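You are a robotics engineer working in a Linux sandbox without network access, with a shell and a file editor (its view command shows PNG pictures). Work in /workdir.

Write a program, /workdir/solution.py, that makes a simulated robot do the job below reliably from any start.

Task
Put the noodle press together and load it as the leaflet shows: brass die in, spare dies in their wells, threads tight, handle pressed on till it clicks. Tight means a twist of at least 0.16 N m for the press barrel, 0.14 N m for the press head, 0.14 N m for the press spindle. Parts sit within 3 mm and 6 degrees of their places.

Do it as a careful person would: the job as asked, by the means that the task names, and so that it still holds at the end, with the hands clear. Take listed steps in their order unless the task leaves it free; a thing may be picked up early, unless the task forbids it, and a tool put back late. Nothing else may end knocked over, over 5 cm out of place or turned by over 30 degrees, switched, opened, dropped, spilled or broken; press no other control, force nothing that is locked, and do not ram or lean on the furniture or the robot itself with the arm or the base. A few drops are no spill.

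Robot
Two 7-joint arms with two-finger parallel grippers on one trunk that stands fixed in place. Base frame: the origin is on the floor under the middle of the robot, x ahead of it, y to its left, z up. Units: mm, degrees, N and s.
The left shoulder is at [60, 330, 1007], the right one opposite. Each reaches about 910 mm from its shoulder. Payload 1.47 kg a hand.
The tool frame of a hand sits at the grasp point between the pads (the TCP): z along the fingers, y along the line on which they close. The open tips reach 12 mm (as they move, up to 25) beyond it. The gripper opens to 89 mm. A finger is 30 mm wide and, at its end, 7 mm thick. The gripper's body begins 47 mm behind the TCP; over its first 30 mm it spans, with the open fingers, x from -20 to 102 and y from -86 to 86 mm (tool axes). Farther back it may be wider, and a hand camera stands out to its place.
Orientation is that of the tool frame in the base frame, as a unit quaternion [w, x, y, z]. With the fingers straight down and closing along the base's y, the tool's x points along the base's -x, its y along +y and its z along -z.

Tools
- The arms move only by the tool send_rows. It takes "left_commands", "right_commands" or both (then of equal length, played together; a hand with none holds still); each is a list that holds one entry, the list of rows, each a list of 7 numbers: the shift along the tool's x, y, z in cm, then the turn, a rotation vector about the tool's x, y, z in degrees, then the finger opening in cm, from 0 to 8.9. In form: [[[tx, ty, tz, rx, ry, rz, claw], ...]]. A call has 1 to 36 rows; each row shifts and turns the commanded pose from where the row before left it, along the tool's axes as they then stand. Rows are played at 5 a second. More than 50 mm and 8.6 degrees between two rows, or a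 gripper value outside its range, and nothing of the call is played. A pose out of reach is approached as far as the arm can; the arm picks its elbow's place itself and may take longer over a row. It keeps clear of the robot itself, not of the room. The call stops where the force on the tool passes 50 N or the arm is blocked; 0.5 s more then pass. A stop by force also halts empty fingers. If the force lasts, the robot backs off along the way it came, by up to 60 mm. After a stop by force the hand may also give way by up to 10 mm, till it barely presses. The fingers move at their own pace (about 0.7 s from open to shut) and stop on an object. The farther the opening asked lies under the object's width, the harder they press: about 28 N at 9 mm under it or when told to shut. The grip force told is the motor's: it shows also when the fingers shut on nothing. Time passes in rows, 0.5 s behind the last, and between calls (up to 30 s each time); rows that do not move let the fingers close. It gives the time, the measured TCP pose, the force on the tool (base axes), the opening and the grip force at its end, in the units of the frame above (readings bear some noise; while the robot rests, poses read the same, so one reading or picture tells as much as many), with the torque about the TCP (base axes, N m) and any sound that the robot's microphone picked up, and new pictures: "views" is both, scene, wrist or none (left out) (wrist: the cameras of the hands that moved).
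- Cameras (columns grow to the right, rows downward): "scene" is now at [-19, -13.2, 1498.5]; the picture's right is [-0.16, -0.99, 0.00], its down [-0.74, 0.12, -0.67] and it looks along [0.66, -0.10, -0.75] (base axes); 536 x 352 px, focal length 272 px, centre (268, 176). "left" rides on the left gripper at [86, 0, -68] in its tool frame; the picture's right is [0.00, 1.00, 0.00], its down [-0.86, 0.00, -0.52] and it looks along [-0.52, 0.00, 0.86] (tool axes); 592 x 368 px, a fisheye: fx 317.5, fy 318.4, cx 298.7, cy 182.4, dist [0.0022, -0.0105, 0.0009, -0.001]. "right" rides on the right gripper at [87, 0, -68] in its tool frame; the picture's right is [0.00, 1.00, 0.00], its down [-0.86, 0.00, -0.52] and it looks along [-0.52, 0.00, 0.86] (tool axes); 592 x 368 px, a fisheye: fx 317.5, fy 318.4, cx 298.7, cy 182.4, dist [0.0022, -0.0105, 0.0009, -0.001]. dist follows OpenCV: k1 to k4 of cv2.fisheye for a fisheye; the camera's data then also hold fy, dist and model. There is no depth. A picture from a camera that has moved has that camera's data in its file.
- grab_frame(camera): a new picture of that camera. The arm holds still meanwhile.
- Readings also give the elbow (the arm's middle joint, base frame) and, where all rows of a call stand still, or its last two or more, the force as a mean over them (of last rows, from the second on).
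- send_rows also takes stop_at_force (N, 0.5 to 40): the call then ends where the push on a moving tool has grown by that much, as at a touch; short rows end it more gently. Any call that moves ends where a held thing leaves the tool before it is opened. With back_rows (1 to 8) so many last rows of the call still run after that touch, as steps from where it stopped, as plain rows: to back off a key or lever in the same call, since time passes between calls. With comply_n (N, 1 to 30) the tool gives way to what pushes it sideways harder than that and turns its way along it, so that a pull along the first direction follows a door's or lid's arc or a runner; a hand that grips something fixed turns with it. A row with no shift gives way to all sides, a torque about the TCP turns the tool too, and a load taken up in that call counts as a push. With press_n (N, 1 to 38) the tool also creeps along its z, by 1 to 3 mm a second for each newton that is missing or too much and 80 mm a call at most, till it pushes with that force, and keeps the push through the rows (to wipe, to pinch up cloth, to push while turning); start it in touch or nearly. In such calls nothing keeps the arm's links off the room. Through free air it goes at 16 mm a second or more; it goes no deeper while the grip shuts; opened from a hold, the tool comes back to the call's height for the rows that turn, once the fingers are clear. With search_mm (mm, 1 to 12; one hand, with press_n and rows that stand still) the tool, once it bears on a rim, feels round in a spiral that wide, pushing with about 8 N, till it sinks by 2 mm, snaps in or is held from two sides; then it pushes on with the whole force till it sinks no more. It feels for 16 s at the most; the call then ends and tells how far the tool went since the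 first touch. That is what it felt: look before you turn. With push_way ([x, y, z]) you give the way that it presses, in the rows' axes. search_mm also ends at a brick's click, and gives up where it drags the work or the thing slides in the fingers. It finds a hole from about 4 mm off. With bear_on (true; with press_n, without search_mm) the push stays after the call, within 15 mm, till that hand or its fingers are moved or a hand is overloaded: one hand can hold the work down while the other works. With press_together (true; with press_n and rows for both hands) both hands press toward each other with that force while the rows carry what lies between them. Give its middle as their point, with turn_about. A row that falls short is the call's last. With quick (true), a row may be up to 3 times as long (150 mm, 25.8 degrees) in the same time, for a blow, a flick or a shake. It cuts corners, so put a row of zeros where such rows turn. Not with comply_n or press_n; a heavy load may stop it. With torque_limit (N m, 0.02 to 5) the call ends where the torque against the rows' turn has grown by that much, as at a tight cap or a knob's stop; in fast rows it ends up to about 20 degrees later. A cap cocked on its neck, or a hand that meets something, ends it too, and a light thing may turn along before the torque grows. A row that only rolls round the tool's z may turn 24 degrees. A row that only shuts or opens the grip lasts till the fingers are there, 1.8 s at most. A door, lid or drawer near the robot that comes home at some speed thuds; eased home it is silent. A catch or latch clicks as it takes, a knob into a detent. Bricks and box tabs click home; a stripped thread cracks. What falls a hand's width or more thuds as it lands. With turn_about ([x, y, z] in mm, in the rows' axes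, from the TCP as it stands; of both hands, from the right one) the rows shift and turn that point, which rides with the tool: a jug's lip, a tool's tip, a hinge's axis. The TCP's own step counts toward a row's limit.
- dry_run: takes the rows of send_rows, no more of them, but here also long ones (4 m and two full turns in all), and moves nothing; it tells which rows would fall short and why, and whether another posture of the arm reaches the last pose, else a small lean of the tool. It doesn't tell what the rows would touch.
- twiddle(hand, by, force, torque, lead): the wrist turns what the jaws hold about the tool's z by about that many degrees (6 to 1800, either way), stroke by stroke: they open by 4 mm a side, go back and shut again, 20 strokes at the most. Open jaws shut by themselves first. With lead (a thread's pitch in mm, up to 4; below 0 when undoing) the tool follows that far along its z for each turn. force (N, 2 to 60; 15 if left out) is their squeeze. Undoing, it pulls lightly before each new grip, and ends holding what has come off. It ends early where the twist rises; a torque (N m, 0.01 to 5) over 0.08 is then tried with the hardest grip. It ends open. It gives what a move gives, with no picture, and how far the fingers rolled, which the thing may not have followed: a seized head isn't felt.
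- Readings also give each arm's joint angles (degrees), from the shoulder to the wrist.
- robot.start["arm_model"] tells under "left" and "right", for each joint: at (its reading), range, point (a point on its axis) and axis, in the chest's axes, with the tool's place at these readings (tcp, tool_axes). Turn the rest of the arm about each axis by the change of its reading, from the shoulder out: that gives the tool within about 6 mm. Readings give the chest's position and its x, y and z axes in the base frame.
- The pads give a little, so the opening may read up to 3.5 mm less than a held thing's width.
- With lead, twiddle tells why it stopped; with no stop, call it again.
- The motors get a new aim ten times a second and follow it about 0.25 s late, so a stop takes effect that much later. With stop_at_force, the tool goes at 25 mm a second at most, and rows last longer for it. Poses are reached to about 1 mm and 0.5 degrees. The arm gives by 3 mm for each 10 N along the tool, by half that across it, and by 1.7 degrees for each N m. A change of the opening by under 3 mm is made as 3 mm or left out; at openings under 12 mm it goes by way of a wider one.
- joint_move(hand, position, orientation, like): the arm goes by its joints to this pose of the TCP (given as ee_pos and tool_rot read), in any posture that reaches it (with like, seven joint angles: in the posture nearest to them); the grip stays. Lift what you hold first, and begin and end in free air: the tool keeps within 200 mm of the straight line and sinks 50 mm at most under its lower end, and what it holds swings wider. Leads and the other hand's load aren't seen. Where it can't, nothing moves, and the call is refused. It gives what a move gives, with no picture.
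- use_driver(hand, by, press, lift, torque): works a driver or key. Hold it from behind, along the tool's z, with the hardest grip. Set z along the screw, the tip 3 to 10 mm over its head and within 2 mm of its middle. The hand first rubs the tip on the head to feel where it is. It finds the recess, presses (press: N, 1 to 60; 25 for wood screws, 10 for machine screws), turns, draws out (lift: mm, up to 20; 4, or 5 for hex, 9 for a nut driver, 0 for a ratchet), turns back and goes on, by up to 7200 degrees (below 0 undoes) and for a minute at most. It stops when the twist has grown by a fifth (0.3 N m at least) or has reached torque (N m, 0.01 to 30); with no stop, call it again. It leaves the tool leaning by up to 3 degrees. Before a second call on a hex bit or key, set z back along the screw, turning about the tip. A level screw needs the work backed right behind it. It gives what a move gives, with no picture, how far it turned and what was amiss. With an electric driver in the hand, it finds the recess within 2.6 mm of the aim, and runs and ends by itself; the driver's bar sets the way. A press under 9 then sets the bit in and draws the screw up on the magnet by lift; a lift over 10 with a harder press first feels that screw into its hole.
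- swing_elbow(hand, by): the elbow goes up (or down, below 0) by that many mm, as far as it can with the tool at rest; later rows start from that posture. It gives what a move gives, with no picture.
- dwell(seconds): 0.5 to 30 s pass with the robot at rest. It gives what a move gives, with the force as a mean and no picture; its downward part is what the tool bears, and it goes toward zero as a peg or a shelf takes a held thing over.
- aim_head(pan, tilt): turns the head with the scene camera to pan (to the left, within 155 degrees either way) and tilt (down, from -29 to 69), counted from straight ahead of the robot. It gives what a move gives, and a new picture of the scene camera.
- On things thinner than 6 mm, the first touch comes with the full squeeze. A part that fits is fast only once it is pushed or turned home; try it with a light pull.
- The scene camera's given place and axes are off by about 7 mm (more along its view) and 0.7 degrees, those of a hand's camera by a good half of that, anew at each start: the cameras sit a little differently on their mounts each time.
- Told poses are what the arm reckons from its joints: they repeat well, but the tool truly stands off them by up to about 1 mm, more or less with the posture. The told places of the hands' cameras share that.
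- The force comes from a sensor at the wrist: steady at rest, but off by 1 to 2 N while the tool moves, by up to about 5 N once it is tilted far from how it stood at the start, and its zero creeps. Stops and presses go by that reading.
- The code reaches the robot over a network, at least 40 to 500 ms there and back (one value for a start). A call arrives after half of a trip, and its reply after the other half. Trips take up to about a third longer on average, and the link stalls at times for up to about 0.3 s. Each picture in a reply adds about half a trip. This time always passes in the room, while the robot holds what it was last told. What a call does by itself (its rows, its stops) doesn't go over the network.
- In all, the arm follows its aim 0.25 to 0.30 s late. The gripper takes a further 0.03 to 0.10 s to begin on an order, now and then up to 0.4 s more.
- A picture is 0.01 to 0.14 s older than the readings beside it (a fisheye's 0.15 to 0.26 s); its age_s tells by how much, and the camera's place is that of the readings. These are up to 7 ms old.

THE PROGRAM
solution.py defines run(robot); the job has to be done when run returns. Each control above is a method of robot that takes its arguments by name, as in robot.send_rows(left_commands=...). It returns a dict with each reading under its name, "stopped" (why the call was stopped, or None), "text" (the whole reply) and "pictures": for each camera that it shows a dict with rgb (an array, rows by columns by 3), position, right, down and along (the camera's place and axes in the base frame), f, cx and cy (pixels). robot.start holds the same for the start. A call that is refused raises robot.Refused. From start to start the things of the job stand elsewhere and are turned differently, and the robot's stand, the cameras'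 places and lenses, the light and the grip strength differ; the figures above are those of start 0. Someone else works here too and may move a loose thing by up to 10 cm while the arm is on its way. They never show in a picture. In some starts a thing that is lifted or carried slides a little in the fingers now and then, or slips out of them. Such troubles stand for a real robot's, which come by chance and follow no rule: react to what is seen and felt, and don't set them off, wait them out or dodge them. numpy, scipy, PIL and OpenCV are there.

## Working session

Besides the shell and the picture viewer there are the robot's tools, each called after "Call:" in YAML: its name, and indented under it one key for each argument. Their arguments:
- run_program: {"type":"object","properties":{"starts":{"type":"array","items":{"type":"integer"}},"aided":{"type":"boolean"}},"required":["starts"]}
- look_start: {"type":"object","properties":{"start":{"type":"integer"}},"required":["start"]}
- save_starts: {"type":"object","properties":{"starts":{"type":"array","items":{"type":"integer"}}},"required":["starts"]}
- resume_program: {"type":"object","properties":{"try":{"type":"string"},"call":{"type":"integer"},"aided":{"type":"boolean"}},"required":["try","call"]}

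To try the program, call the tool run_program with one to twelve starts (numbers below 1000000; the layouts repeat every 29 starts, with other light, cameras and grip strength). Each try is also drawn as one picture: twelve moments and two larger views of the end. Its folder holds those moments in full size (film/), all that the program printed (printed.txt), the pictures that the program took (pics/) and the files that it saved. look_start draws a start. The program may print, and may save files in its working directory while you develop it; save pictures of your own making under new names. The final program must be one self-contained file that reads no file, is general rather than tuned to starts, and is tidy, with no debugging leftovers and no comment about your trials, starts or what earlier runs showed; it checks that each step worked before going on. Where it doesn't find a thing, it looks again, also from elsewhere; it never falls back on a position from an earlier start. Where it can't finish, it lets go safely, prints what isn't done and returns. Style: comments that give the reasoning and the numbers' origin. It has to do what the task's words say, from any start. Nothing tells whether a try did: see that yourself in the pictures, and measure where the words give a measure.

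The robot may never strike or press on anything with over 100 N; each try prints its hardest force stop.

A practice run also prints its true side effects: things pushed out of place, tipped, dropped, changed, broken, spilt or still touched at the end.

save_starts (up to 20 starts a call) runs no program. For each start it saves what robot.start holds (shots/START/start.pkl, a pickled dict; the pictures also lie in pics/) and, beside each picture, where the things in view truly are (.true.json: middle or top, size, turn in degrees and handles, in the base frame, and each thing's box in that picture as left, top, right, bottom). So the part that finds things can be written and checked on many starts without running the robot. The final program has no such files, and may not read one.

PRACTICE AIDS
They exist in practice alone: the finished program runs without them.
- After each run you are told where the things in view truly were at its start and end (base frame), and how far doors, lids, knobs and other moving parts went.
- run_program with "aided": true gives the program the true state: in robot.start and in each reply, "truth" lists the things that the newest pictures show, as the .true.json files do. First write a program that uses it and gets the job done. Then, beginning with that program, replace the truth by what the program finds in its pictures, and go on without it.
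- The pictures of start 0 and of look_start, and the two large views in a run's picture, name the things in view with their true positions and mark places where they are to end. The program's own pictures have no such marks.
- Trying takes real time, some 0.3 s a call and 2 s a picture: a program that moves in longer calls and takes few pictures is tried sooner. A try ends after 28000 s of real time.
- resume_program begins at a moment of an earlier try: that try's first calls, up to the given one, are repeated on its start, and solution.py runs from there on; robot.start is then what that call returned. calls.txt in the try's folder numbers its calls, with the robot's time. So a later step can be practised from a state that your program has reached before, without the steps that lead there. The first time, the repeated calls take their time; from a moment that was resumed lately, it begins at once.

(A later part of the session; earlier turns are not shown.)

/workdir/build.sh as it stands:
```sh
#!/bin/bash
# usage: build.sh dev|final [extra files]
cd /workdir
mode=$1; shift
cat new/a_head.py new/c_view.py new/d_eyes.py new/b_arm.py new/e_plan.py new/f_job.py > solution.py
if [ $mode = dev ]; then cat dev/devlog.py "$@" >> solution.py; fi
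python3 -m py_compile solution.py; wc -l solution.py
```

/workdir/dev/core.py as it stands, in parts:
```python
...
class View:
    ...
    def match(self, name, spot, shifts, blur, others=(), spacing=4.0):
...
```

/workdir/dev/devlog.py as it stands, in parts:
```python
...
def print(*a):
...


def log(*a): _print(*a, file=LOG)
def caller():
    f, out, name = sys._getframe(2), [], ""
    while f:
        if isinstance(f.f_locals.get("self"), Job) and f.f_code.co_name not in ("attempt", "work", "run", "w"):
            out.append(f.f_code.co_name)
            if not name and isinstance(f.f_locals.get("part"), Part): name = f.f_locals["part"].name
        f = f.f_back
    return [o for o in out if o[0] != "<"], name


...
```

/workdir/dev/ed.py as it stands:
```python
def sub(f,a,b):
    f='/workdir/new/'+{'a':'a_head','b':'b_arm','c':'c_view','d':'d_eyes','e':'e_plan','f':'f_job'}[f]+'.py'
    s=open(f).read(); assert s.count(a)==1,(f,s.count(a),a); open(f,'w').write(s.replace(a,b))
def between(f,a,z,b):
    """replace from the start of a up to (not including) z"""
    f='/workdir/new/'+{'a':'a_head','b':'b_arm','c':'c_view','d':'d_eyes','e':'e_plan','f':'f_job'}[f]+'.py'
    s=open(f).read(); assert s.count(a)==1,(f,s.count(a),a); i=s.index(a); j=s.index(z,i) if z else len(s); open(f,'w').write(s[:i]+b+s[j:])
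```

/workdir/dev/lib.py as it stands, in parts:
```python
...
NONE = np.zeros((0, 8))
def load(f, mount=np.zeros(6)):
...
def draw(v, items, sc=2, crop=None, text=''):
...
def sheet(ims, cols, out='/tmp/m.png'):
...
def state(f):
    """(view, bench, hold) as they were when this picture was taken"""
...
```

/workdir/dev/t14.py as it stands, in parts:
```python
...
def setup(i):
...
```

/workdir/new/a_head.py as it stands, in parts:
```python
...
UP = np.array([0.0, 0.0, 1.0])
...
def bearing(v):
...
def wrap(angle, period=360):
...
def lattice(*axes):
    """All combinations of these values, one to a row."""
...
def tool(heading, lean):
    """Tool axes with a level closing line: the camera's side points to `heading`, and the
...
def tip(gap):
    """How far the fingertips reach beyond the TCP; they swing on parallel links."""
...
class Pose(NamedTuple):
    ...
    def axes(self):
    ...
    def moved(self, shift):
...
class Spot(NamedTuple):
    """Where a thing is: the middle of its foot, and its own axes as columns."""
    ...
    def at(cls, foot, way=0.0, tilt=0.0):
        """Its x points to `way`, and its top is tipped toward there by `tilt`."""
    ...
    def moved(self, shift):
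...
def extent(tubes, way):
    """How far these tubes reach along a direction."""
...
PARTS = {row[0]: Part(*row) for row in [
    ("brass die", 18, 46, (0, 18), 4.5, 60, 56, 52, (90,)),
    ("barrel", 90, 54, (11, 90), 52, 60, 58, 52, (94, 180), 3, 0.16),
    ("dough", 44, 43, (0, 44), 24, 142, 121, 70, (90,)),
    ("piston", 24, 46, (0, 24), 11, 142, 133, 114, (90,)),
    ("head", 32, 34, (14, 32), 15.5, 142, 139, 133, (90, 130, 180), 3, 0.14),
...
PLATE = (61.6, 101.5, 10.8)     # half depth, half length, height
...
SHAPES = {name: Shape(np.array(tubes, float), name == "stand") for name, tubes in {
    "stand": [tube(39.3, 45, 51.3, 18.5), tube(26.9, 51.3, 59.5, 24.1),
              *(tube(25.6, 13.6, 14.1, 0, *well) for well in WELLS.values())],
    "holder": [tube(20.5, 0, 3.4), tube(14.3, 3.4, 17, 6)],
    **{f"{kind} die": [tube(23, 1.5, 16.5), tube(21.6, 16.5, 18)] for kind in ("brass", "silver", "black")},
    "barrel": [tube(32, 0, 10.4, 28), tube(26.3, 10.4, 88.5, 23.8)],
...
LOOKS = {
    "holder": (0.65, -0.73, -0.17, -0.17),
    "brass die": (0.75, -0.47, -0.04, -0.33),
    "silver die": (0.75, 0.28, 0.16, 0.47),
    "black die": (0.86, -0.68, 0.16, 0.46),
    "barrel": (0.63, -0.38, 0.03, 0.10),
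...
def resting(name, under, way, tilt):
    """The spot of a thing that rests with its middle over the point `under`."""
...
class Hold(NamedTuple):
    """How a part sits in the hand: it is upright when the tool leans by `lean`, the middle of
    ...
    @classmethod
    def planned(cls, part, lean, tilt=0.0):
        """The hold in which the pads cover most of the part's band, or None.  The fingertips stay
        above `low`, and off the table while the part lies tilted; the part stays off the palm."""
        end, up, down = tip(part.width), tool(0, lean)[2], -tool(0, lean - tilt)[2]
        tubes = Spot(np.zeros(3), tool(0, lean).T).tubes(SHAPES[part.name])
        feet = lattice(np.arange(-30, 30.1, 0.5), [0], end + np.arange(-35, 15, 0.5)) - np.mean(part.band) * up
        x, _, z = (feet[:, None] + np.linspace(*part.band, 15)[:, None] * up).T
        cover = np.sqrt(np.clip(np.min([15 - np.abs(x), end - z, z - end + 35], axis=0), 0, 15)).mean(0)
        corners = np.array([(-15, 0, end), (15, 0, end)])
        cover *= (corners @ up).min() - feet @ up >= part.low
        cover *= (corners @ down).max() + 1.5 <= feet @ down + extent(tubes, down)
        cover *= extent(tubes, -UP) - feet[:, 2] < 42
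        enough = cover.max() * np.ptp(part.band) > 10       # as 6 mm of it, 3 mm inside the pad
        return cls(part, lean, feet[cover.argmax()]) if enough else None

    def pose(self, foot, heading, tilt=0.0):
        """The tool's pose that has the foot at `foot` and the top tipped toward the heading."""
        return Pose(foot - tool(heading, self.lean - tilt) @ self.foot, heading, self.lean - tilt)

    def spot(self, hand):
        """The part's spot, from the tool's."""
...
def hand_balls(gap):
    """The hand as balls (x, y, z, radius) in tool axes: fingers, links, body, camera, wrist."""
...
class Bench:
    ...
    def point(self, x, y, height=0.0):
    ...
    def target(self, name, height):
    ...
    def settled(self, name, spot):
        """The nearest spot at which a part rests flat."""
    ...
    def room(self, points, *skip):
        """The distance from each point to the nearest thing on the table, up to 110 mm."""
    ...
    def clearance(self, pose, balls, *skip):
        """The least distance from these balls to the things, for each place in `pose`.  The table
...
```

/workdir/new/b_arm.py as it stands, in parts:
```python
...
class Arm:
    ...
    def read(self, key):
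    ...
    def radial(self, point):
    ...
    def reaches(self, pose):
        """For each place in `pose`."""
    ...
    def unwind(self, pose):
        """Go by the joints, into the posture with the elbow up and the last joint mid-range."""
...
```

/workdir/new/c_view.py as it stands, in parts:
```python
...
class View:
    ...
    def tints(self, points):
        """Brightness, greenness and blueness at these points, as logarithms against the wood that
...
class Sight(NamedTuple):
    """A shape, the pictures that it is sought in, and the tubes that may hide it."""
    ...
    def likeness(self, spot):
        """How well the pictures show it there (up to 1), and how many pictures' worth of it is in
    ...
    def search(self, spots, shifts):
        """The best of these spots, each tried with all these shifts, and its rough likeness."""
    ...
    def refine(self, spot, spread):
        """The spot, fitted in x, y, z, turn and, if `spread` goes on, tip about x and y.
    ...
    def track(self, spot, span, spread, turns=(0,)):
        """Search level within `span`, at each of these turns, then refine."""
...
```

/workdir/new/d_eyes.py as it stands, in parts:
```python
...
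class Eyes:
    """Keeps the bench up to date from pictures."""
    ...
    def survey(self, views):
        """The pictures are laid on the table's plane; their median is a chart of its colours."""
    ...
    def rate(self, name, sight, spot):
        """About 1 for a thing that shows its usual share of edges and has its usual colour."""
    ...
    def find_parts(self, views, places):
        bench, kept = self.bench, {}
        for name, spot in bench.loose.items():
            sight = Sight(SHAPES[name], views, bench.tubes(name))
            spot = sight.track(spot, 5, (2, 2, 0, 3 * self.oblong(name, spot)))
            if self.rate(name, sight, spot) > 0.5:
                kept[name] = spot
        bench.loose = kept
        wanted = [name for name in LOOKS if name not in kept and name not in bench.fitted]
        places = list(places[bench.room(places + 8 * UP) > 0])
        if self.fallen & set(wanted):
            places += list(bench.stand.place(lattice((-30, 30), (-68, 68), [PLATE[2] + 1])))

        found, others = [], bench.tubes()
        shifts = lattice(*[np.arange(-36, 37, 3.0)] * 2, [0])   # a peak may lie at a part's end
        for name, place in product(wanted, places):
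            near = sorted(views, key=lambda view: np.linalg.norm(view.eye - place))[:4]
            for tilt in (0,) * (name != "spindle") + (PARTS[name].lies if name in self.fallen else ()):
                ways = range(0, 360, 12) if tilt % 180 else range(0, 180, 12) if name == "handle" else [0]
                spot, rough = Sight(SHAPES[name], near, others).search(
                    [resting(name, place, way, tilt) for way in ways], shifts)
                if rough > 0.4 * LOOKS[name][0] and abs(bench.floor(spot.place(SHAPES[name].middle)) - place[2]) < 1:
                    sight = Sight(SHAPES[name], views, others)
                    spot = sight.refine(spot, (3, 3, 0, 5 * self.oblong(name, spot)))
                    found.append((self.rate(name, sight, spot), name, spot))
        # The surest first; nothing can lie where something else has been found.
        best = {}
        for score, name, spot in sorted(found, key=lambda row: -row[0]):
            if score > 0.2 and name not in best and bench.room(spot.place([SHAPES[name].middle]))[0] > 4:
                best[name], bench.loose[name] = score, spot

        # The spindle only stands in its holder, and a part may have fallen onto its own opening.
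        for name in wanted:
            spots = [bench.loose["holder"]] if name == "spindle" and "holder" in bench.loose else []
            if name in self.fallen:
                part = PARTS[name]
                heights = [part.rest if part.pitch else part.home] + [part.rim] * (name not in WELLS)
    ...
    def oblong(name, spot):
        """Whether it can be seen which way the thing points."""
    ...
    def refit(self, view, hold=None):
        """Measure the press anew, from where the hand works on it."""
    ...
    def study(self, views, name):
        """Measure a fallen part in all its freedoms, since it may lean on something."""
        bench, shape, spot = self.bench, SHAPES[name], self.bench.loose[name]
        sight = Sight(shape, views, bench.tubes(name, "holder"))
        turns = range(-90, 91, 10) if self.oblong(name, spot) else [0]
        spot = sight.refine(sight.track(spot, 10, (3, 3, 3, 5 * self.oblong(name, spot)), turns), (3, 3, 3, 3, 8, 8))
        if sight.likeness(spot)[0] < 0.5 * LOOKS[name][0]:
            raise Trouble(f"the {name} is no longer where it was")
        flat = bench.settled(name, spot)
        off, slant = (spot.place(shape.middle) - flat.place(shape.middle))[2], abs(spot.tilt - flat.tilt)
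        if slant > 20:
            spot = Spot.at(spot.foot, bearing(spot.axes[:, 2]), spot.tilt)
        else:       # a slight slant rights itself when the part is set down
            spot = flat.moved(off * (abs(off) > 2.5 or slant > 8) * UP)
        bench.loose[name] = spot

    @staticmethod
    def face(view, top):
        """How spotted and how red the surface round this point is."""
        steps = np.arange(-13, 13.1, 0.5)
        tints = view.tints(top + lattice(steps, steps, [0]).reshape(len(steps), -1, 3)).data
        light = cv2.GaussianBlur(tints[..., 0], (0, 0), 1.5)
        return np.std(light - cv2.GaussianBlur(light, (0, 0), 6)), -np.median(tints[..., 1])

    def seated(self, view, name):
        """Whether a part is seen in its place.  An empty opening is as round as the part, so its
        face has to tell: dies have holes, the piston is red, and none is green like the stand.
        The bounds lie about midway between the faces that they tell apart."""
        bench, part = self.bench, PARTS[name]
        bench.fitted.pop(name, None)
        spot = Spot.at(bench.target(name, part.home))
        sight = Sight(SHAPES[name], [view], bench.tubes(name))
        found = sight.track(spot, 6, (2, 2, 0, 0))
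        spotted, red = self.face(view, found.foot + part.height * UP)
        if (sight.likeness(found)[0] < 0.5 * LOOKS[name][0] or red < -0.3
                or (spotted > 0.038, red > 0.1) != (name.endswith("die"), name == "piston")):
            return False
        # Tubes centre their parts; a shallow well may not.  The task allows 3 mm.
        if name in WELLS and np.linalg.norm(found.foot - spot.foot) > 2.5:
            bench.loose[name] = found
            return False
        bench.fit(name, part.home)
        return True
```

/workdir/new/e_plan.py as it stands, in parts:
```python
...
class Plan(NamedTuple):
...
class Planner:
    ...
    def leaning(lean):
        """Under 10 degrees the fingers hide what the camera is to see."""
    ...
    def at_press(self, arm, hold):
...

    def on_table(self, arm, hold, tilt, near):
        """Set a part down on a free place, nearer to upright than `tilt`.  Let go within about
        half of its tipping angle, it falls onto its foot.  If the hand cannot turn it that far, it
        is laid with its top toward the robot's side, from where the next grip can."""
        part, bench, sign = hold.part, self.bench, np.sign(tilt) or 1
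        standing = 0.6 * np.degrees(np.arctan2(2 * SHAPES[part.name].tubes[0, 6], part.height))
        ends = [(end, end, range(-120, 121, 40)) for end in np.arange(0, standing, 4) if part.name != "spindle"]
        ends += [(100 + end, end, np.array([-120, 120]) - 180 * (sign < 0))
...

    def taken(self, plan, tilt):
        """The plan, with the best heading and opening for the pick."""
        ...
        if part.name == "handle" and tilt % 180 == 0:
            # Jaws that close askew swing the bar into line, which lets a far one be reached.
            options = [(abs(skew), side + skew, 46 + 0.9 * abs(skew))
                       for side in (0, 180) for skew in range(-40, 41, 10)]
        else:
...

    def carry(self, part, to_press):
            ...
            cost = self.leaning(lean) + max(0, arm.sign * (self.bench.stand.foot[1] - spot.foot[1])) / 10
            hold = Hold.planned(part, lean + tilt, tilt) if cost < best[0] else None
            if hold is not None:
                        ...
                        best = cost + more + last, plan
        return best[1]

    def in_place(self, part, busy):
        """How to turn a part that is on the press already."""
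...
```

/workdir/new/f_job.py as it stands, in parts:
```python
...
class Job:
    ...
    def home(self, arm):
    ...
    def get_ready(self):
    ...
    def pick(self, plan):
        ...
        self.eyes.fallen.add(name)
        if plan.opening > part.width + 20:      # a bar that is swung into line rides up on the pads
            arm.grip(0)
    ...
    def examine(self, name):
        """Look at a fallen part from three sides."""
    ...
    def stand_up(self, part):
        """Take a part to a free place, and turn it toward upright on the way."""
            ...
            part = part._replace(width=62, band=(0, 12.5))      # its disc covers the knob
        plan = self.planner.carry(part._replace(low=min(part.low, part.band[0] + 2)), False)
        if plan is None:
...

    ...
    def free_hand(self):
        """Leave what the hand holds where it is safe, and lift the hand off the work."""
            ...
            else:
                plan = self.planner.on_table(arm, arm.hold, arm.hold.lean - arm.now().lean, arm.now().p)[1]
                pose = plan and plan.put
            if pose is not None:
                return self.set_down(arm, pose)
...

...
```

View /tmp/m.png

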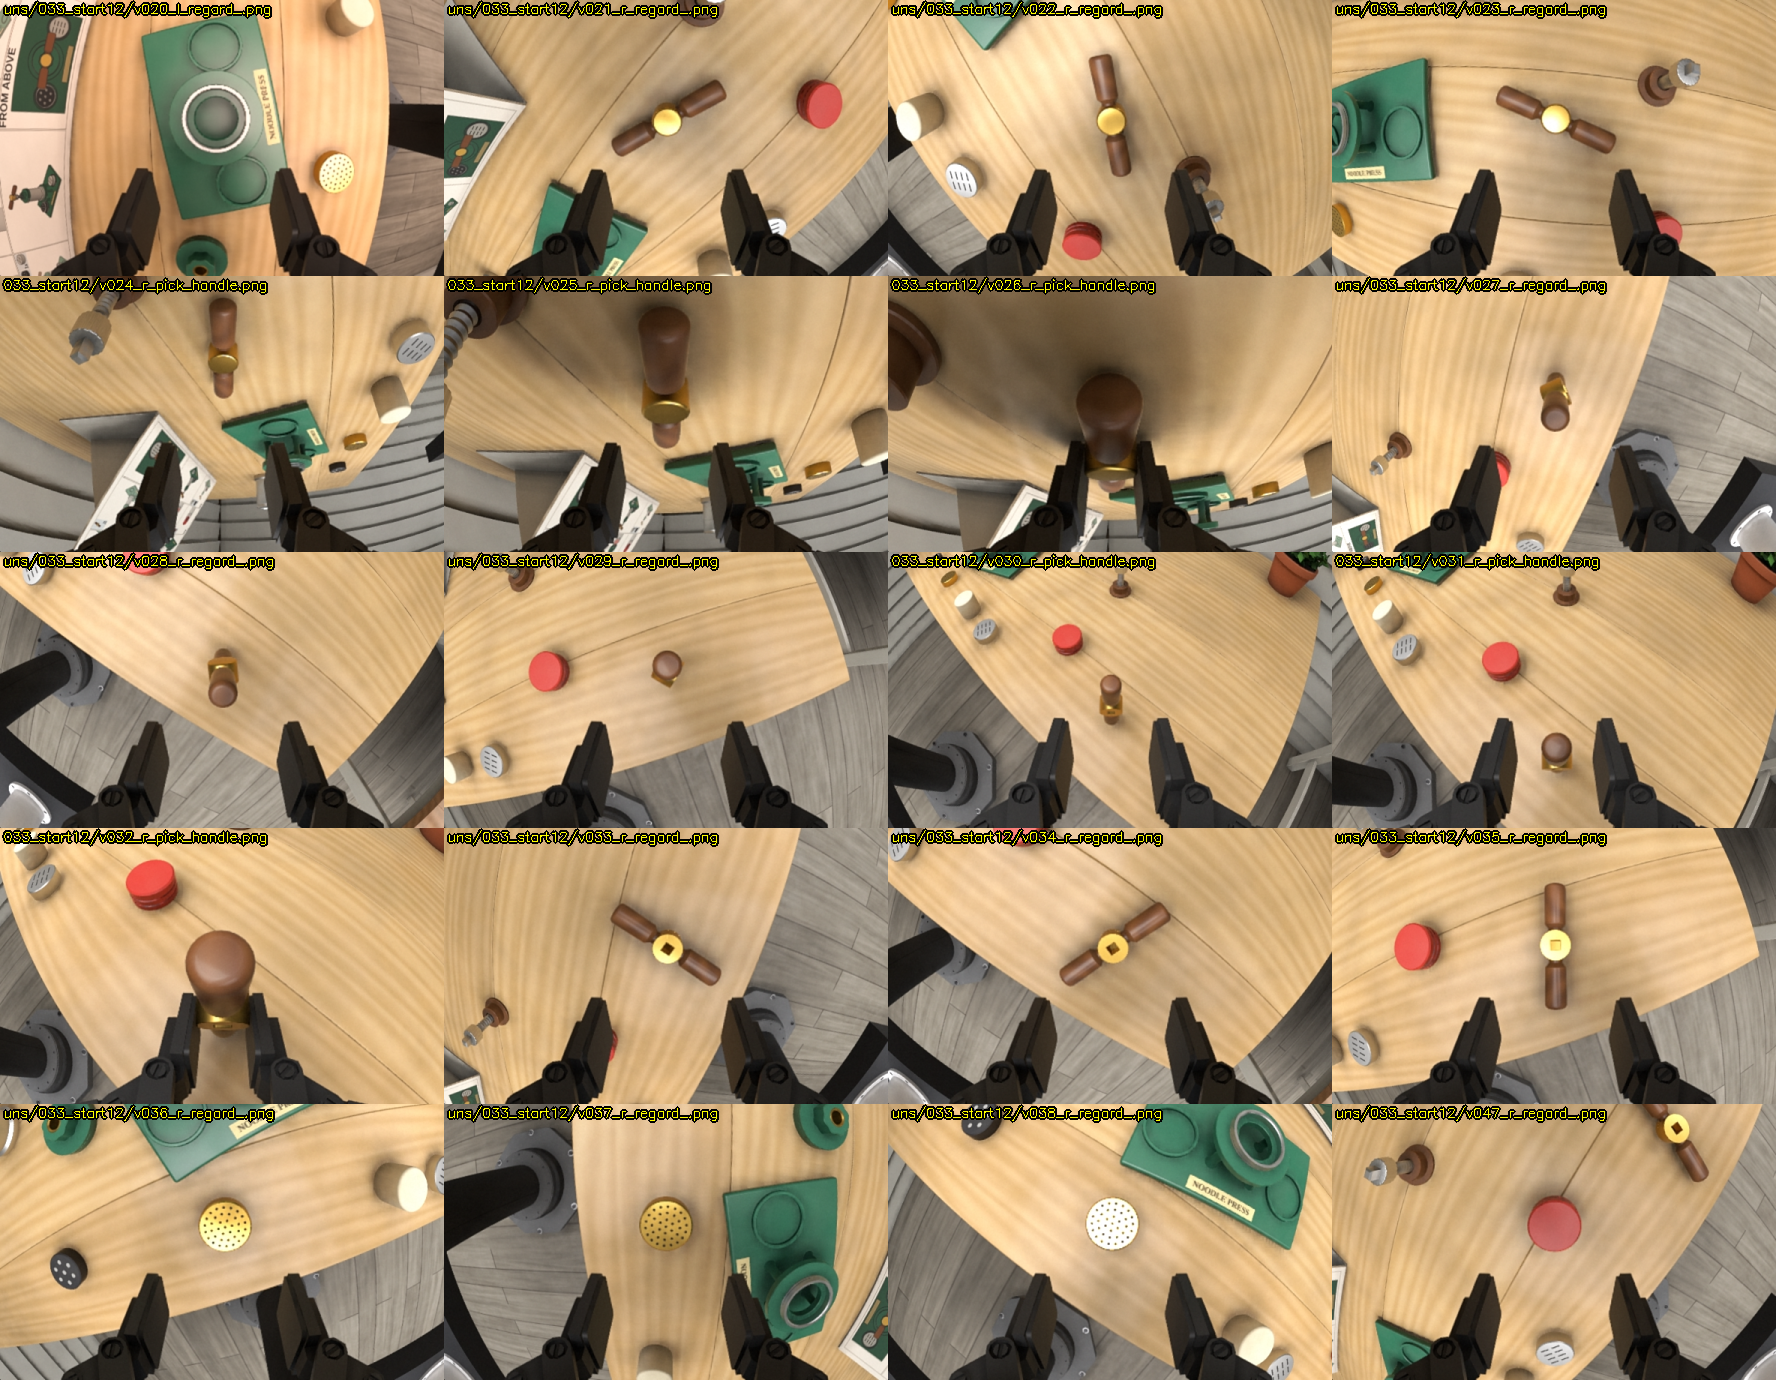

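```bash
cd /workdir/dev; export OMP_NUM_THREADS=1 OPENBLAS_NUM_THREADS=1; cat > /tmp/a.py <<'E'
import sys; sys.path.insert(0,'/workdir/dev')
from t14 import *
j=setup(12); b=j.bench; n='piston'; s=b.loose[n]; b.loose[n]=b.settled(n,Spot.at(s.foot,0,180)); part=PARTS[n]._replace(low=2)
print(b.loose[n])
for lean in j.planner.LEANS[::2]:
  for tilt in (180,-180):
    h=Hold.planned(part,lean+tilt,tilt)
    if h is None: print(lean,tilt,'nohold'); continue
    c,p=j.planner.on_table(j.arms[1],h,tilt,s.foot)
    if p: print(lean,tilt,h.foot,c,j.planner.taken(p,tilt)[0])
E
python3 /tmp/a.py
```

```text
Spot(foot=array([ 618. , -381. ,  757.5]), axes=array([[-1.,  0.,  0.],
       [ 0.,  1.,  0.],
       [-0.,  0., -1.]]))
-40 180 nohold
-40 -180 nohold
40 180 nohold
40 -180 nohold
46 180 nohold
46 -180 nohold
52 180 nohold
52 -180 nohold
58 180 nohold
58 -180 nohold
```

```bash
cd /workdir/dev; export OMP_NUM_THREADS=1 OPENBLAS_NUM_THREADS=1; cat >> /tmp/a.py <<'E'
h=Hold.planned(part,146,180); print(h.foot); arm=j.arms[1]
for off in (120,-120):
  place=b.point(570,-500); heading=arm.radial(place)+off
  pose=h.pose(resting(n,place,heading,90).foot,heading,90); both=pose.moved(np.array([0,60])[:,None]*UP)
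  balls=np.vstack([hand_balls(58),h.balls()])
  print(pose,arm.reaches(both),b.clearance(both,balls,n))
E
python3 /tmp/a.py | tail -3
```

```text
[2.29 0.   7.65]
Pose(p=array([ 573.73, -518.25,  760.48]), heading=np.float64(101.56855618219655), lean=56) [ True  True] [25.62 40.  ]
Pose(p=array([ 583.93, -487.64,  760.48]), heading=np.float64(-138.43144381780345), lean=56) [ True  True] [25.62 40.  ]
```

```bash
cd /workdir; cat > /tmp/e.py <<'E'
exec(open('dev/ed.py').read())
between('a','    def planned(cls, part, lean, tilt=0.0):','    def pose(self, foot','''    def planned(cls, part, lean, *tilts):
        """The hold in which the pads cover most of the part's band, or None.  The fingertips stay
        above `low`, and off the table while the part rests at `tilts`; the part stays off the palm."""
        end, up = tip(part.width), tool(0, lean)[2]
        tubes = Spot(np.zeros(3), tool(0, lean).T).tubes(SHAPES[part.name])
        feet = lattice(np.arange(-30, 30.1, 0.5), [0], end + np.arange(-35, 15, 0.5)) - np.mean(part.band) * up
        x, _, z = (feet[:, None] + np.linspace(*part.band, 15)[:, None] * up).T
        cover = np.sqrt(np.clip(np.min([15 - np.abs(x), end - z, z - end + 35], axis=0), 0, 15)).mean(0)
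        corners = np.array([(-15, 0, end), (15, 0, end)])
        cover *= (corners @ up).min() - feet @ up >= part.low
        for down in (-tool(0, lean - tilt)[2] for tilt in tilts):
            cover *= (corners @ down).max() + 1.5 <= feet @ down + extent(tubes, down)
        cover *= extent(tubes, -UP) - feet[:, 2] < 42
        enough = cover.max() * np.ptp(part.band) > 10       # as 6 mm of it, 3 mm inside the pad
        return cls(part, lean, feet[cover.argmax()]) if enough else None

''')
between('e','    def on_table(self, arm, hold, tilt, near):','    def taken(','''    def ends(self, part, tilt, lean):
        """The tilts, with their costs, at which a part can be let go that the hand has at `tilt` while
        it leans by `lean`.  Within about half of its tipping angle it falls onto its foot.  If the
        hand cannot turn it that far, it is laid down on its side or as it was."""
        standing = 0.6 * np.degrees(np.arctan2(2 * SHAPES[part.name].tubes[0, 6], part.height))
        ends = [(end, end) for end in np.arange(0, standing, 6) if part.name != "spindle"]
        ends += [(100 + 2 * end, end) for end in sorted({*part.lies, 180}) if end < abs(tilt) + 20]
        ends = [(cost, end * (np.sign(tilt) or 1)) for cost, end in ends]
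        return [(cost + self.leaning(lean + tilt - end), end) for cost, end in ends
                if self.LEANS[0] <= lean + tilt - end <= self.LEANS[-1]]

    def on_table(self, arm, hold, tilt, near):
        """Set a part down at this tilt, on a free place.  One that is left lying gets its top toward
        the robot's side, from where the next grip can raise it."""
        part, bench = hold.part, self.bench
        turns = np.arange(-120, 121, 40) if abs(tilt) < 45 else np.array([-120, 120]) - 180 * (tilt < 0)
        places = lattice(np.arange(600, 720, 30), arm.sign * np.arange(60, 520, 30), [bench.table])
        away = np.linalg.norm(places - near, axis=1) / 20 + (places[:, 0] - 600) / 15
        away += np.maximum(105 - bench.room(places + 10 * UP, part.name), 0)
        balls = np.vstack([hand_balls(part.width + 12), hold.balls()])
        for place, turn in product(places[np.argsort(away)[:6]], sorted(wrap(turns), key=abs)):
            heading = arm.radial(place) + turn
            pose = hold.pose(resting(part.name, place, heading, tilt).foot, heading, tilt)
            both = pose.moved(np.array([0, 60])[:, None] * UP)
            if arm.reaches(both).all() and bench.clearance(both, balls, part.name).min() > 8:
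                return 0, Plan(arm, hold, pose)
        return self.NONE

''')
sub('e','''            # Jaws that close askew swing the bar into line, which lets a far one be reached.
            options = [(abs(skew), side + skew, 46 + 0.9 * abs(skew))
                       for side in (0, 180) for skew in range(-40, 41, 10)]''','''            # Jaws that close askew swing the bar nearly into line, which lets a far one be
            # reached.  To be stood on its end, though, it has to be quite straight.
            skews = range(-40, 41, 10) if abs(wrap(plan.hold.lean - plan.put.lean, 180)) < 45 else [0]
            options = [(abs(skew), side + skew, 46 + 0.9 * abs(skew)) for side in (0, 180) for skew in skews]''')
between('e','''            hold = Hold.planned(part, lean + tilt, tilt) if''','''        return best[1]''','''            for more, end in [(0, tilt)] if to_press else self.ends(part, tilt, lean):
                hold = Hold.planned(part, lean + tilt, tilt, end) if cost + more < best[0] else None
                if hold is None:
                    continue
                put, plan = self.at_press(arm, hold) if to_press else self.on_table(arm, hold, end, spot.foot)
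                if cost + more + put < best[0]:
                    take, plan = self.taken(plan, tilt)
                    if cost + more + put + take < best[0]:
                        best = cost + more + put + take, plan
''')
sub('e','''    def in_place(self''','''    def rid(self, arm):
        """How to set down what a hand holds, or None."""
        hold, now = arm.hold, arm.now()
        for _, end in sorted(self.ends(hold.part, hold.lean - now.lean, now.lean)):
            plan = self.on_table(arm, hold, end, now.p)[1]
            if plan is not None:
                return plan.put
        return None

    def in_place(self''')
sub('f','''                plan = self.planner.on_table(arm, arm.hold, arm.hold.lean - arm.now().lean, arm.now().p)[1]
                pose = plan and plan.put
''','''                pose = self.planner.rid(arm)
''')
sub('f','''part._replace(low=min(part.low, part.band[0] + 2)), False)''','''part._replace(low=part.band[0] + 2 if part.band[0] else -np.inf), False)''')
sub('f','''        if plan.opening > part.width + 20:      # a bar''','''        if plan.opening > part.width + 21:      # a bar''')
E
python3 /tmp/e.py; cat > dev/x1.py <<'E'


def run(robot):
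    j = Job(robot)
    for arm in j.arms: arm.unwind(j.home(arm))
    j.get_ready()
    for name in ("handle", "brass die", "piston", "black die", "silver die"):
        try:
            j.examine(name)
            s = j.bench.loose[name]
            j.bench.loose[name] = j.bench.settled(name, Spot.at(s.foot, s.way, 180))
            for k in range(3):
                j.stand_up(PARTS[name])
                j.examine(name)
                s = j.bench.loose[name]
                if s.tilt < 1: break
                if name == "handle" and s.tilt < 100: j.bench.loose[name] = resting(name, s.place(10 * UP) * (1, 1, 0) + j.bench.point(0, 0), s.way + 90, 90)
        except (Trouble, robot.Refused) as e:
            print(name, e); j.free_hand(); j.survey()
E
sed -i 's/if not name and isinstance(f.f_locals.get("part"), Part): name = f.f_locals\["part"\].name/if not name: name = f.f_locals["part"].name if isinstance(f.f_locals.get("part"), Part) else f.f_locals.get("name", "") if f.f_code.co_name == "examine" else ""/' dev/devlog.py; ./build.sh dev dev/x1.py
```

```text
1795 solution.py
```

Call:
run_program:
  starts: [12,16]
  aided: true

```text
start 12: the program ran to its end; ended at 592 s after 283 calls; force stops 0; side effects: none; picture: runs/034_start12/film.png
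truly, at the start (base frame, mm): noodle press stand middle [695.0, -43.0, 765.0], turned -79.0 degrees; brass die middle [565.0, 18.0, 744.0], turned -96.0 degrees; dough roll middle [549.0, -158.0, 757.0], turned -76.0 degrees; press piston middle [618.0, -381.0, 747.0], turned -82.0 degrees; silver die middle [540.0, -244.0, 744.0], turned -122.0 degrees; black die middle [580.0, 204.0, 744.0], turned -64.0 degrees; press barrel middle [776.0, 228.0, 780.0], turned -123.0 degrees; press head middle [716.0, 125.0, 751.0], turned -90.0 degrees; press spindle middle [765.0, -365.0, 773.0], turned -90.0 degrees; press handle middle [722.0, -269.0, 745.0], turned -109.0 degrees
truly, at the end (base frame, mm):

start 16: the program ran to its end; ended at 609 s after 306 calls; force stops 0; side effects: none; picture: runs/034_start16/film.png
truly, at the start (base frame, mm): noodle press stand middle [695.0, -37.0, 765.0], turned -92.0 degrees; brass die middle [554.0, 48.0, 744.0], turned -57.0 degrees; dough roll middle [603.0, -180.0, 757.0], turned -89.0 degrees; press piston middle [555.0, -255.0, 747.0], turned -73.0 degrees; silver die middle [663.0, -250.0, 744.0], turned -102.0 degrees; black die middle [606.0, 171.0, 744.0], turned -56.0 degrees; press barrel middle [708.0, 258.0, 780.0], turned -69.0 degrees; press head middle [751.0, 152.0, 751.0], turned -114.0 degrees; press spindle middle [765.0, -365.0, 773.0], turned -90.0 degrees; press handle middle [798.0, -207.0, 745.0], turned -85.0 degrees
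truly, at the end (base frame, mm):
```

```bash
cd /workdir; for s in 12 16; do grep -E "study|plan|!!" runs/034_start$s/log.txt | sed -E 's/foot\[[^]]*\]//' | cut -c1-130; echo; done | head -70; cat > /tmp/a.py <<'E'
import sys; sys.path.insert(0,'/workdir/dev')
from lib import *
ims=[]
for s in (12,16):
  for f in sorted(glob.glob(f'/workdir/runs/034_start{s}/v*regard_?*.pkl'))[::1]:
    v,b,h=state(f); n=f.split('regard_')[1][:-4].replace('_',' ')
    if s==16 and n!='handle': continue
    im=draw(v,[],1); ims.append(cv2.resize(im[90:230,230:370],None,fx=1.3,fy=1.3)); cv2.putText(ims[-1],f[23:32],(2,12),0,.4,(255,0,0))
sheet(ims,9)
E
python3 /tmp/a.py
```

```text
* v023_r_regard_handle study n3 lk0.66 [ 722.1 -268.4  735.0] err[ 0.1  0.6 -0.0] tilt 0/0 way 71/-109.0
* plan handle right lean-128 tilt-180 take0  put[ 614.0 -497.6  799.1] h42 l-38 sw0 real118
* v029_r_regard_handle study n3 lk0.54 [ 607.7 -502.7  789.8] err[ 0.2  0.7 -1.2] tilt 90/90 way -138/158.0
* plan handle right lean59 tilt90 take0  put[ 593.9 -508.0  768.7] h-18 l41 sw0 real159
* v035_r_regard_handle study n3 lk0.37 [ 594.8 -510.7  738.0] err[1.8 0.3 0.0] tilt 0/90 way -17/163.0
* v038_r_regard_brass_die study n3 lk0.82 [564.8  18.9 735.0] err[-0.2  0.9 -0.0]
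* plan brass die left lean-128 tilt-180 take30  put[608.5 376.9 767.3] h63 l-38 sw0 real216
* v044_l_regard_brass_die study n3 lk0.52 [603.0 367.2 758.5] err[-0.1  0.2  0.5] tilt 90/90 way -117/-27.0
* plan brass die left lean-53 tilt-90 take180  put[604.6 360.3 765.0] h3 l-35 sw0 real262
* v050_l_regard_brass_die study n3 lk0.82 [601.7 360.2 735.0] err[  2.7   1.2 -14.0] tilt 0/90 way 5/-27.0
* v053_r_regard_piston study n3 lk0.90 [ 618.4 -380.4  735.0] err[ 0.4  0.6 -0.0]
* plan piston right lean-128 tilt-180 take50  put[ 610.0 -376.4  766.4] h54 l-38 sw0 real313
* v059_r_regard_piston study n3 lk0.70 [ 611.4 -383.8  758.1] err[-13.6 -12.6  11.1] tilt 90/0 way -126/-82.0
* plan piston right lean-53 tilt-90 take180  put[ 605.0 -390.6  765.0] h-6 l-35 sw0 real350
* v065_r_regard_piston study n3 lk0.91 [ 595.2 -390.5  735.0] err[-22.8  -9.5  -0.0]
* v068_l_regard_black_die study n3 lk0.87 [580.6 204.3 735.0] err[ 0.6  0.3 -0.0]
* plan black die left lean-128 tilt-180 take50  put[612.8 224.0 767.3] h47 l-38 sw0 real402
* v074_l_regard_black_die study n3 lk0.66 [604.5 218.0 758.5] err[18.4  7.4 14.5] tilt 90/0 way -133/-64.0
* plan black die left lean-50 tilt-90 take180  put[603.6 211.8 764.9] h27 l-38 sw0 real439
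* v080_l_regard_black_die study n3 lk0.87 [597.3 210.1 735.0] err[17.3  6.1 -0.0]
* v083_r_regard_silver_die study n3 lk0.85 [ 540.0 -243.3  735.0] err[ 0.0  0.7 -0.0]
* plan silver die right lean-125 tilt-180 take70  put[ 637.5 -253.1  768.3] h66 l-35 sw0 real493
* v089_r_regard_silver_die study n3 lk0.44 [ 634.0 -262.3  758.5] err[ 90.3 -26.5  14.5] tilt 90/0 way -114/-122.0
* plan silver die right lean-50 tilt-90 take180  put[ 661.8 -268.1  765.0] h46 l-26 sw0 real531
* v095_r_regard_silver_die study n3 lk0.85 [ 660.0 -268.5  735.0] err[120.0 -24.5  -0.0]

* v023_r_regard_handle study n3 lk0.65 [ 797.2 -207.4  735.3] err[-0.8 -0.4  0.3] tilt 0/0 way -265/-85.0
* plan handle right lean161 tilt180 take150  put[ 600.0 -390.0  765.7] h-126 l-19 sw0 real112
* v029_r_regard_handle study n3 lk0.60 [ 601.5 -388.3  755.8] err[-0.5 -0.3  0.8] tilt 180/0 way -115/-115.0
* plan handle right lean-128 tilt-180 take180  put[ 611.1 -374.9  799.4] h54 l-38 sw0 real158
* v035_r_regard_handle study n3 lk0.55 [ 604.8 -382.9  790.1] err[-0.3  0.1 -0.9] tilt 90/90 way -127/170.0
* plan handle right lean53 tilt90 take0  put[ 593.4 -389.3  766.2] h-6 l41 sw0 real198
* v041_r_regard_handle study n3 lk0.37 [ 603.7 -396.4  737.9] err[-0.3  0.6 -0.1] tilt 0/90 way -8/173.0
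* v044_r_regard_brass_die study n3 lk0.87 [553.8  48.0 735.3] err[-0.2 -0.0  0.3]
* plan brass die left lean-128 tilt-180 take30  put[608.5 376.9 767.6] h63 l-38 sw0 real248
* v050_l_regard_brass_die study n3 lk0.48 [598.8 369.6 758.8] err[ 0.8 -1.5  0.8] tilt 90/90 way -117/-27.0
* plan brass die left lean-50 tilt-90 take180  put[602.9 362.7 765.2] h43 l-38 sw0 real290
* v056_l_regard_brass_die study n3 lk0.85 [598.7 360.0 735.3] err[  3.7  -3.0 -13.7] tilt 0/90 way 43/-27.0
* v059_r_regard_piston study n3 lk0.91 [ 554.8 -255.1  735.3] err[-0.2 -0.1  0.3]
* plan piston right lean-128 tilt-180 take70  put[ 612.7 -498.8  766.7] h42 l-38 sw0 real338
* v065_r_regard_piston study n3 lk0.72 [ 607.3 -503.4  758.4] err[  43.3 -256.3   11.4] tilt 90/0 way -139/-73.0
* plan piston right lean-53 tilt-90 take180  put[ 603.4 -511.1  765.3] h-18 l-29 sw0 real376
* v071_r_regard_piston study n3 lk0.91 [ 603.3 -511.3  735.3] err[  48.3 -256.3    0.3]
* v074_l_regard_black_die study n3 lk0.85 [606.0 170.5 735.3] err[-0.0 -0.5  0.3]
* plan black die left lean-128 tilt-180 take40  put[603.8 528.6 767.6] h78 l-38 sw0 real426
* v080_l_regard_black_die study n3 lk0.63 [598.7 518.6 758.8] err[ -9.1 338.8  14.8] tilt 90/0 way -102/-56.0
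* plan black die left lean-53 tilt-90 take180  put[602.7 510.9 765.4] h18 l-29 sw0 real463
* v086_l_regard_black_die study n3 lk0.84 [597.8 508.2 735.3] err[ -8.2 337.2   0.3]
* v089_r_regard_silver_die study n3 lk0.86 [ 662.5 -250.3  735.3] err[-0.5 -0.3  0.3]
* plan silver die right lean-128 tilt-180 take60  put[ 638.6 -283.1  767.6] h63 l-38 sw0 real512
* v095_r_regard_silver_die study n3 lk0.43 [ 636.7 -294.3  758.8] err[-30.3 -52.4  14.8] tilt 90/0 way -117/-102.0
* plan silver die right lean-50 tilt-90 take180  put[ 691.3 -268.6  764.9] h45 l-20 sw0 real551
* v101_r_regard_silver_die study n3 lk0.86 [ 691.9 -266.8  735.3] err[ 28.9 -16.8   0.3]
```

View /tmp/m.png

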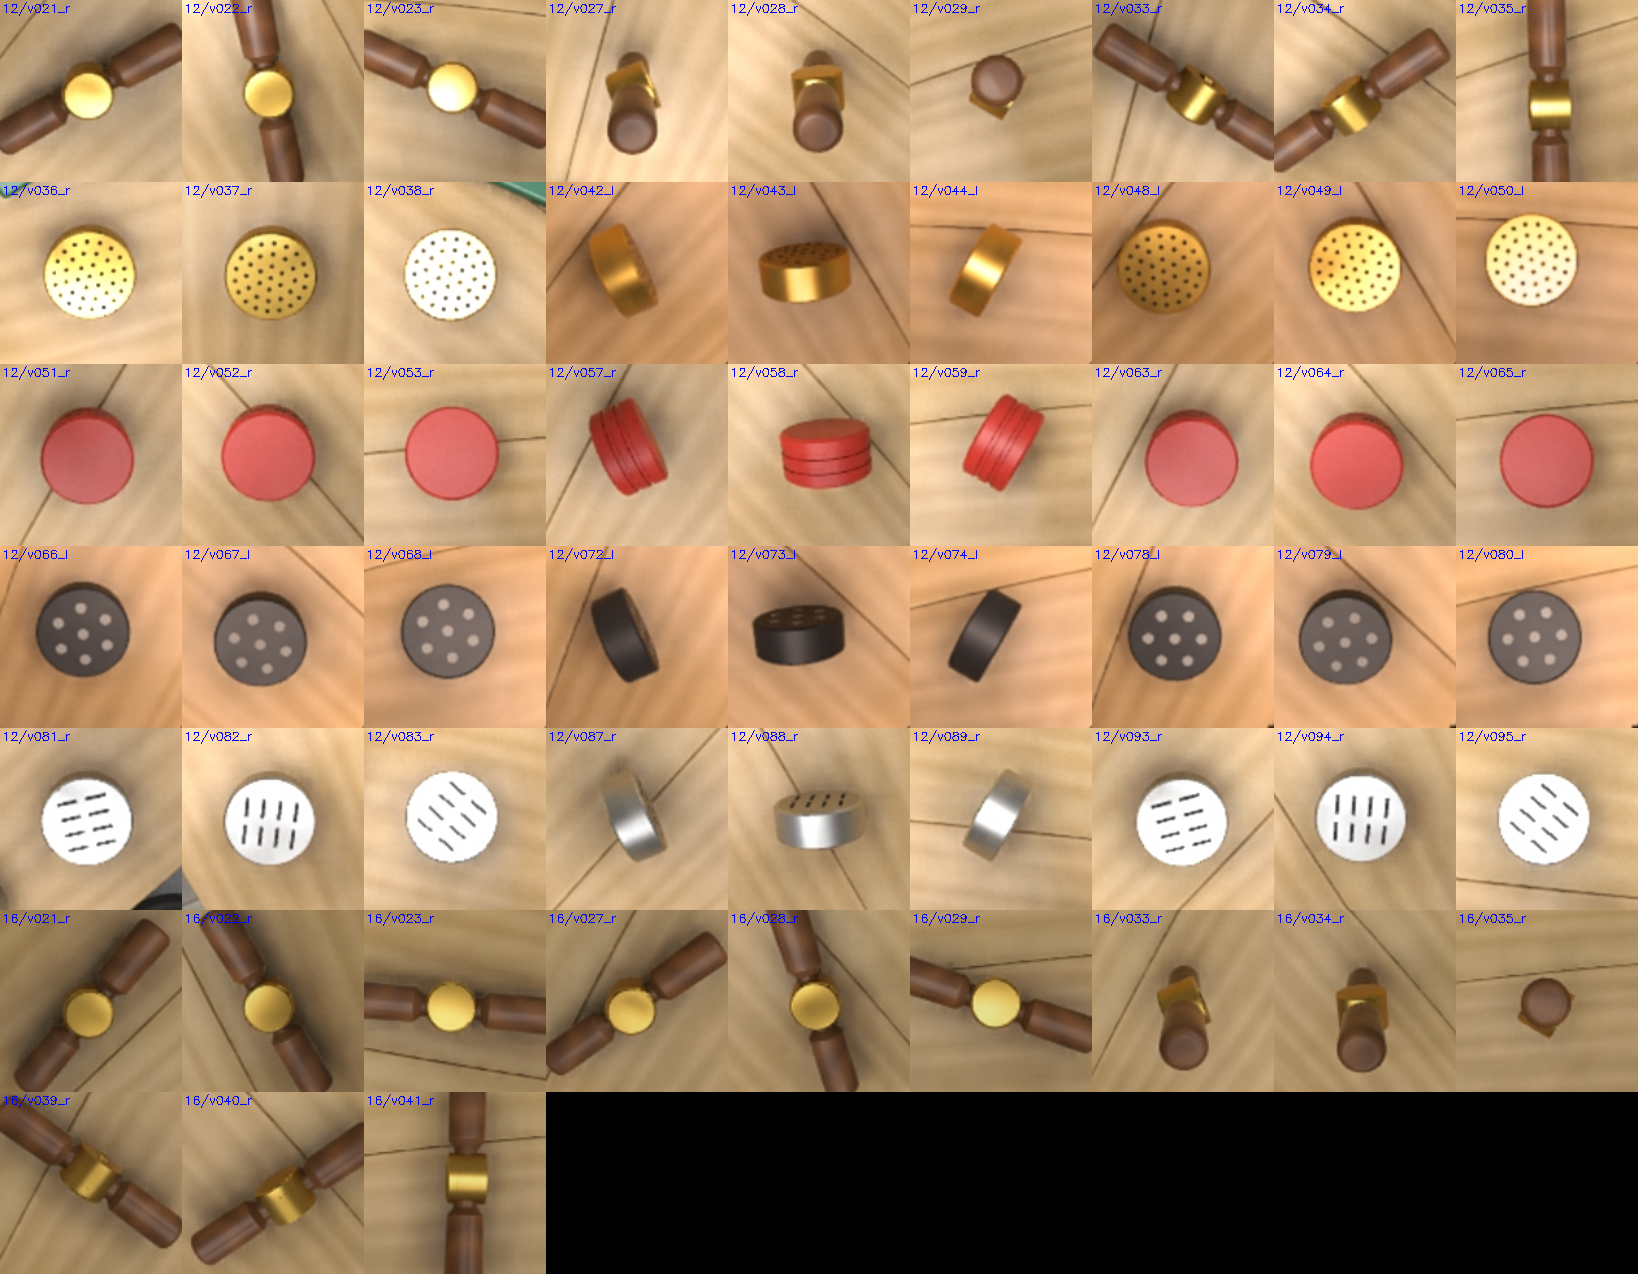

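```bash
cd /workdir; export OMP_NUM_THREADS=1 OPENBLAS_NUM_THREADS=1; cat > /tmp/a.py <<'E'
import sys; sys.path.insert(0,'/workdir/dev')
from lib import *
R={0:[],90:[],180:[]}
for f in sorted(glob.glob('/workdir/runs/03[0-4]*/v*handle.pkl')+glob.glob('/workdir/runs/033*/v03[345]*.pkl')):
    v,b,h=state(f); t=v.d['truth'].get('handle')
    if not t or t['centre'][2]>750 or 'handle' not in b.loose or np.linalg.norm(b.loose['handle'].place(10*UP)-t['centre'])>14 or v.gap<30: continue
    s=Spot.at(np.array(t['centre'])-10*UP,t['yaw']); s=Sight(SHAPES['handle'],[v],NONE).refine(s,(2,2,0,2))
    if (v.eye-s.foot)[2]/np.linalg.norm(v.eye-s.foot)<.75: continue
    st=np.arange(-7,7.1,.5); L=v.tints(s.foot+20*UP+lattice(st,st,[0]).reshape(len(st),-1,3)).data[...,0]
    L=cv2.GaussianBlur(L,(0,0),1.5); R[int(round(t['tilt']/90)*90)].append((L.std(),(L-cv2.GaussianBlur(L,(0,0),6)).std(),f[14:30]))
for k,r in R.items():
    a=np.array([x[:2] for x in r]); print(k,len(r)); print(np.round(np.sort(a[:,0])[-14:],3).tolist()); print(np.round(np.sort(a[:,1])[-14:],3).tolist())
print([ (f[23:32],len(pickle.load(open(f,'rb'))['truth'])) for f in sorted(glob.glob('/workdir/runs/034_start12/v04*.pkl'))])
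E
python3 /tmp/a.py
```

```text
0 60
[0.179, 0.181, 0.183, 0.184, 0.184, 0.185, 0.185, 0.186, 0.193, 0.198, 0.207, 0.222, 0.229, 0.231]
[0.046, 0.048, 0.048, 0.05, 0.05, 0.051, 0.052, 0.058, 0.06, 0.062, 0.066, 0.073, 0.086, 0.111]
90 6
[0.246, 0.251, 0.334, 0.335, 0.409, 0.431]
[0.122, 0.125, 0.157, 0.184, 0.208, 0.231]
180 5
[0.111, 0.182, 0.268, 0.388, 0.585]
[0.079, 0.12, 0.138, 0.272, 0.386]
[('12/v040_l', 11), ('12/v041_l', 11), ('12/v042_l', 10), ('12/v043_l', 10), ('12/v044_l', 10), ('12/v045_l', 10), ('12/v046_l', 10), ('12/v047_l', 10), ('12/v048_l', 0), ('12/v049_l', 0)]
```

```bash
cd /workdir; export OMP_NUM_THREADS=1 OPENBLAS_NUM_THREADS=1; cat > /tmp/e.py <<'E'
exec(open('dev/ed.py').read())
sub('d','''        flat = bench.settled(name, spot)
        off, slant = (spot.place(shape.middle) - flat.place(shape.middle))[2], abs(spot.tilt - flat.tilt)
        if slant > 20:
            spot = Spot.at(spot.foot, bearing(spot.axes[:, 2]), spot.tilt)
        else:       # a slight slant rights itself when the part is set down
            spot = flat.moved(off * (abs(off) > 2.5 or slant > 8) * UP)
        bench.loose[name] = spot
''','''        middle, flat = spot.place(shape.middle), bench.settled(name, spot)
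        off, slant = (middle - flat.place(shape.middle))[2], abs(spot.tilt - flat.tilt)
        if name == "handle" and flat.tilt % 180 == 0:
            # Its hub's top is plain.  Lying on its side it is stood on end just as if upside down.
            plain = np.mean([self.face(view, middle + 10 * UP, 7)[0] for view in views]) < 0.085
            flat = bench.settled(name, Spot.at(middle + (-10 if plain else 10) * UP, flat.way, 0 if plain else 180))
        if slant > 20:
            bench.loose[name] = Spot.at(spot.foot, bearing(spot.axes[:, 2]), spot.tilt)
        else:       # a slight slant rights itself when the part is set down
            bench.loose[name] = flat.moved(off * (abs(off) > 2.5 or slant > 8) * UP)
''')
sub('d','''    def face(view, top):
        """How spotted and how red the surface round this point is."""
        steps = np.arange(-13, 13.1, 0.5)''','''    def face(view, top, half):
        """How spotted and how red the level square round this point is."""
        steps = np.arange(-half, half + 0.1, 0.5)''')
sub('d','found.foot + part.height * UP)','found.foot + part.height * UP, 13)')
between('d','        places = list(places[bench.room','        # The surest first','''        places = list(places[bench.room(places + 8 * UP) > 0])
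        # The stand drowns on the chart whatever has fallen on or beside it.
        beside = list(bench.stand.place(np.vstack([lattice((-95, -32, 32, 95), range(-130, 131, 65), [0]),
                                                   lattice((-30, 30), (-68, 0, 68), [PLATE[2] + 1])])))

        found, others = [], bench.tubes()
        shifts = lattice(*[np.arange(-36, 37, 3.0)] * 2, [0])   # a peak may lie at a part's end
        for name in wanted:
            fallen = name in self.fallen
            tilts = (0,) * (name != "spindle") + (PARTS[name].lies if fallen else ())
            for place, tilt in product(places + beside * fallen, tilts):
                near = sorted(views, key=lambda view: np.linalg.norm(view.eye - place))[:4]
                ways = range(0, 360, 12) if tilt % 180 else range(0, 180, 12) if name == "handle" else [0]
                spot, rough = Sight(SHAPES[name], near, others).search(
                    [resting(name, place, way, tilt) for way in ways], shifts)
                if rough > 0.4 * LOOKS[name][0]:
                    sight = Sight(SHAPES[name], views, others)
                    spot = sight.refine(spot, (3, 3, 3 * fallen, 5 * self.oblong(name, spot)))
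                    found.append((self.rate(name, sight, spot), name, spot))
''')
E
python3 /tmp/e.py; cat > /tmp/a.py <<'E'
import sys; sys.path.insert(0,'/workdir/dev')
from lib import *
import re
out=[]
for lg in sorted(glob.glob('/workdir/runs/03[0-2]*/log.txt')):
    for l in open(lg):
        m=re.match(r'\* (v\d+)_\w_regard_(black|silver)_die seated',l)
        if m:
            v,b,h=state(lg.split('/')[-2]+'/'+m[1]); n=m[2]+' die'; E=Eyes(b); E.refit(v); b.fitted.pop(n,None)
            spot=Spot.at(b.target(n,13)); S=Sight(SHAPES[n],[v],b.tubes(n)); f=S.track(spot,6,(2,2,0,0)); t=v.d['truth'][n]
            out.append((round(float(np.linalg.norm(f.foot-spot.foot)),1),round(float(S.likeness(f)[0]),2),t['tilt'],lg.split('/')[-2][9:]+m[2][0]))
print(sorted(out)[-10:], min(o[1] for o in out))
# the missed handle
V=[state(f)[0] for f in sorted(glob.glob('/workdir/runs/031_start8/v*survey*.pkl')) if 96<=int(f.split('/')[-1][1:4])<=103]
v,b,h=state('031_start8/v103'); E=Eyes(b); E.fallen={'handle'}; t=time.time(); E.survey(V); print(time.time()-t,{n:(s.foot,s.tilt) for n,s in b.loose.items()})
E
python3 /tmp/a.py
```

```text
[(1.4, 0.82, 0, '17s'), (1.4, 0.82, 0, '21s'), (1.4, 0.83, 0, '22s'), (1.5, 0.81, 0, '5s'), (1.6, 0.75, 0, '20b'), (1.6, 0.8, 0, '9s'), (1.7, 0.82, 0, '15s'), (2.1, 0.69, 0, '3b'), (2.2, 0.76, 0, '14b'), (2.9, 0.69, 7, '20b')] 0.63
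18.084959268569946 {'silver die': (array([ 590.99, -217.17,  734.54]), np.float64(0.0)), 'holder': (array([ 765.54, -365.46,  734.54]), np.float64(0.0)), 'black die': (array([561.82, 144.88, 734.54]), np.float64(0.0)), 'handle': (array([ 790.39, -221.59,  733.68]), np.float64(0.0))}
```

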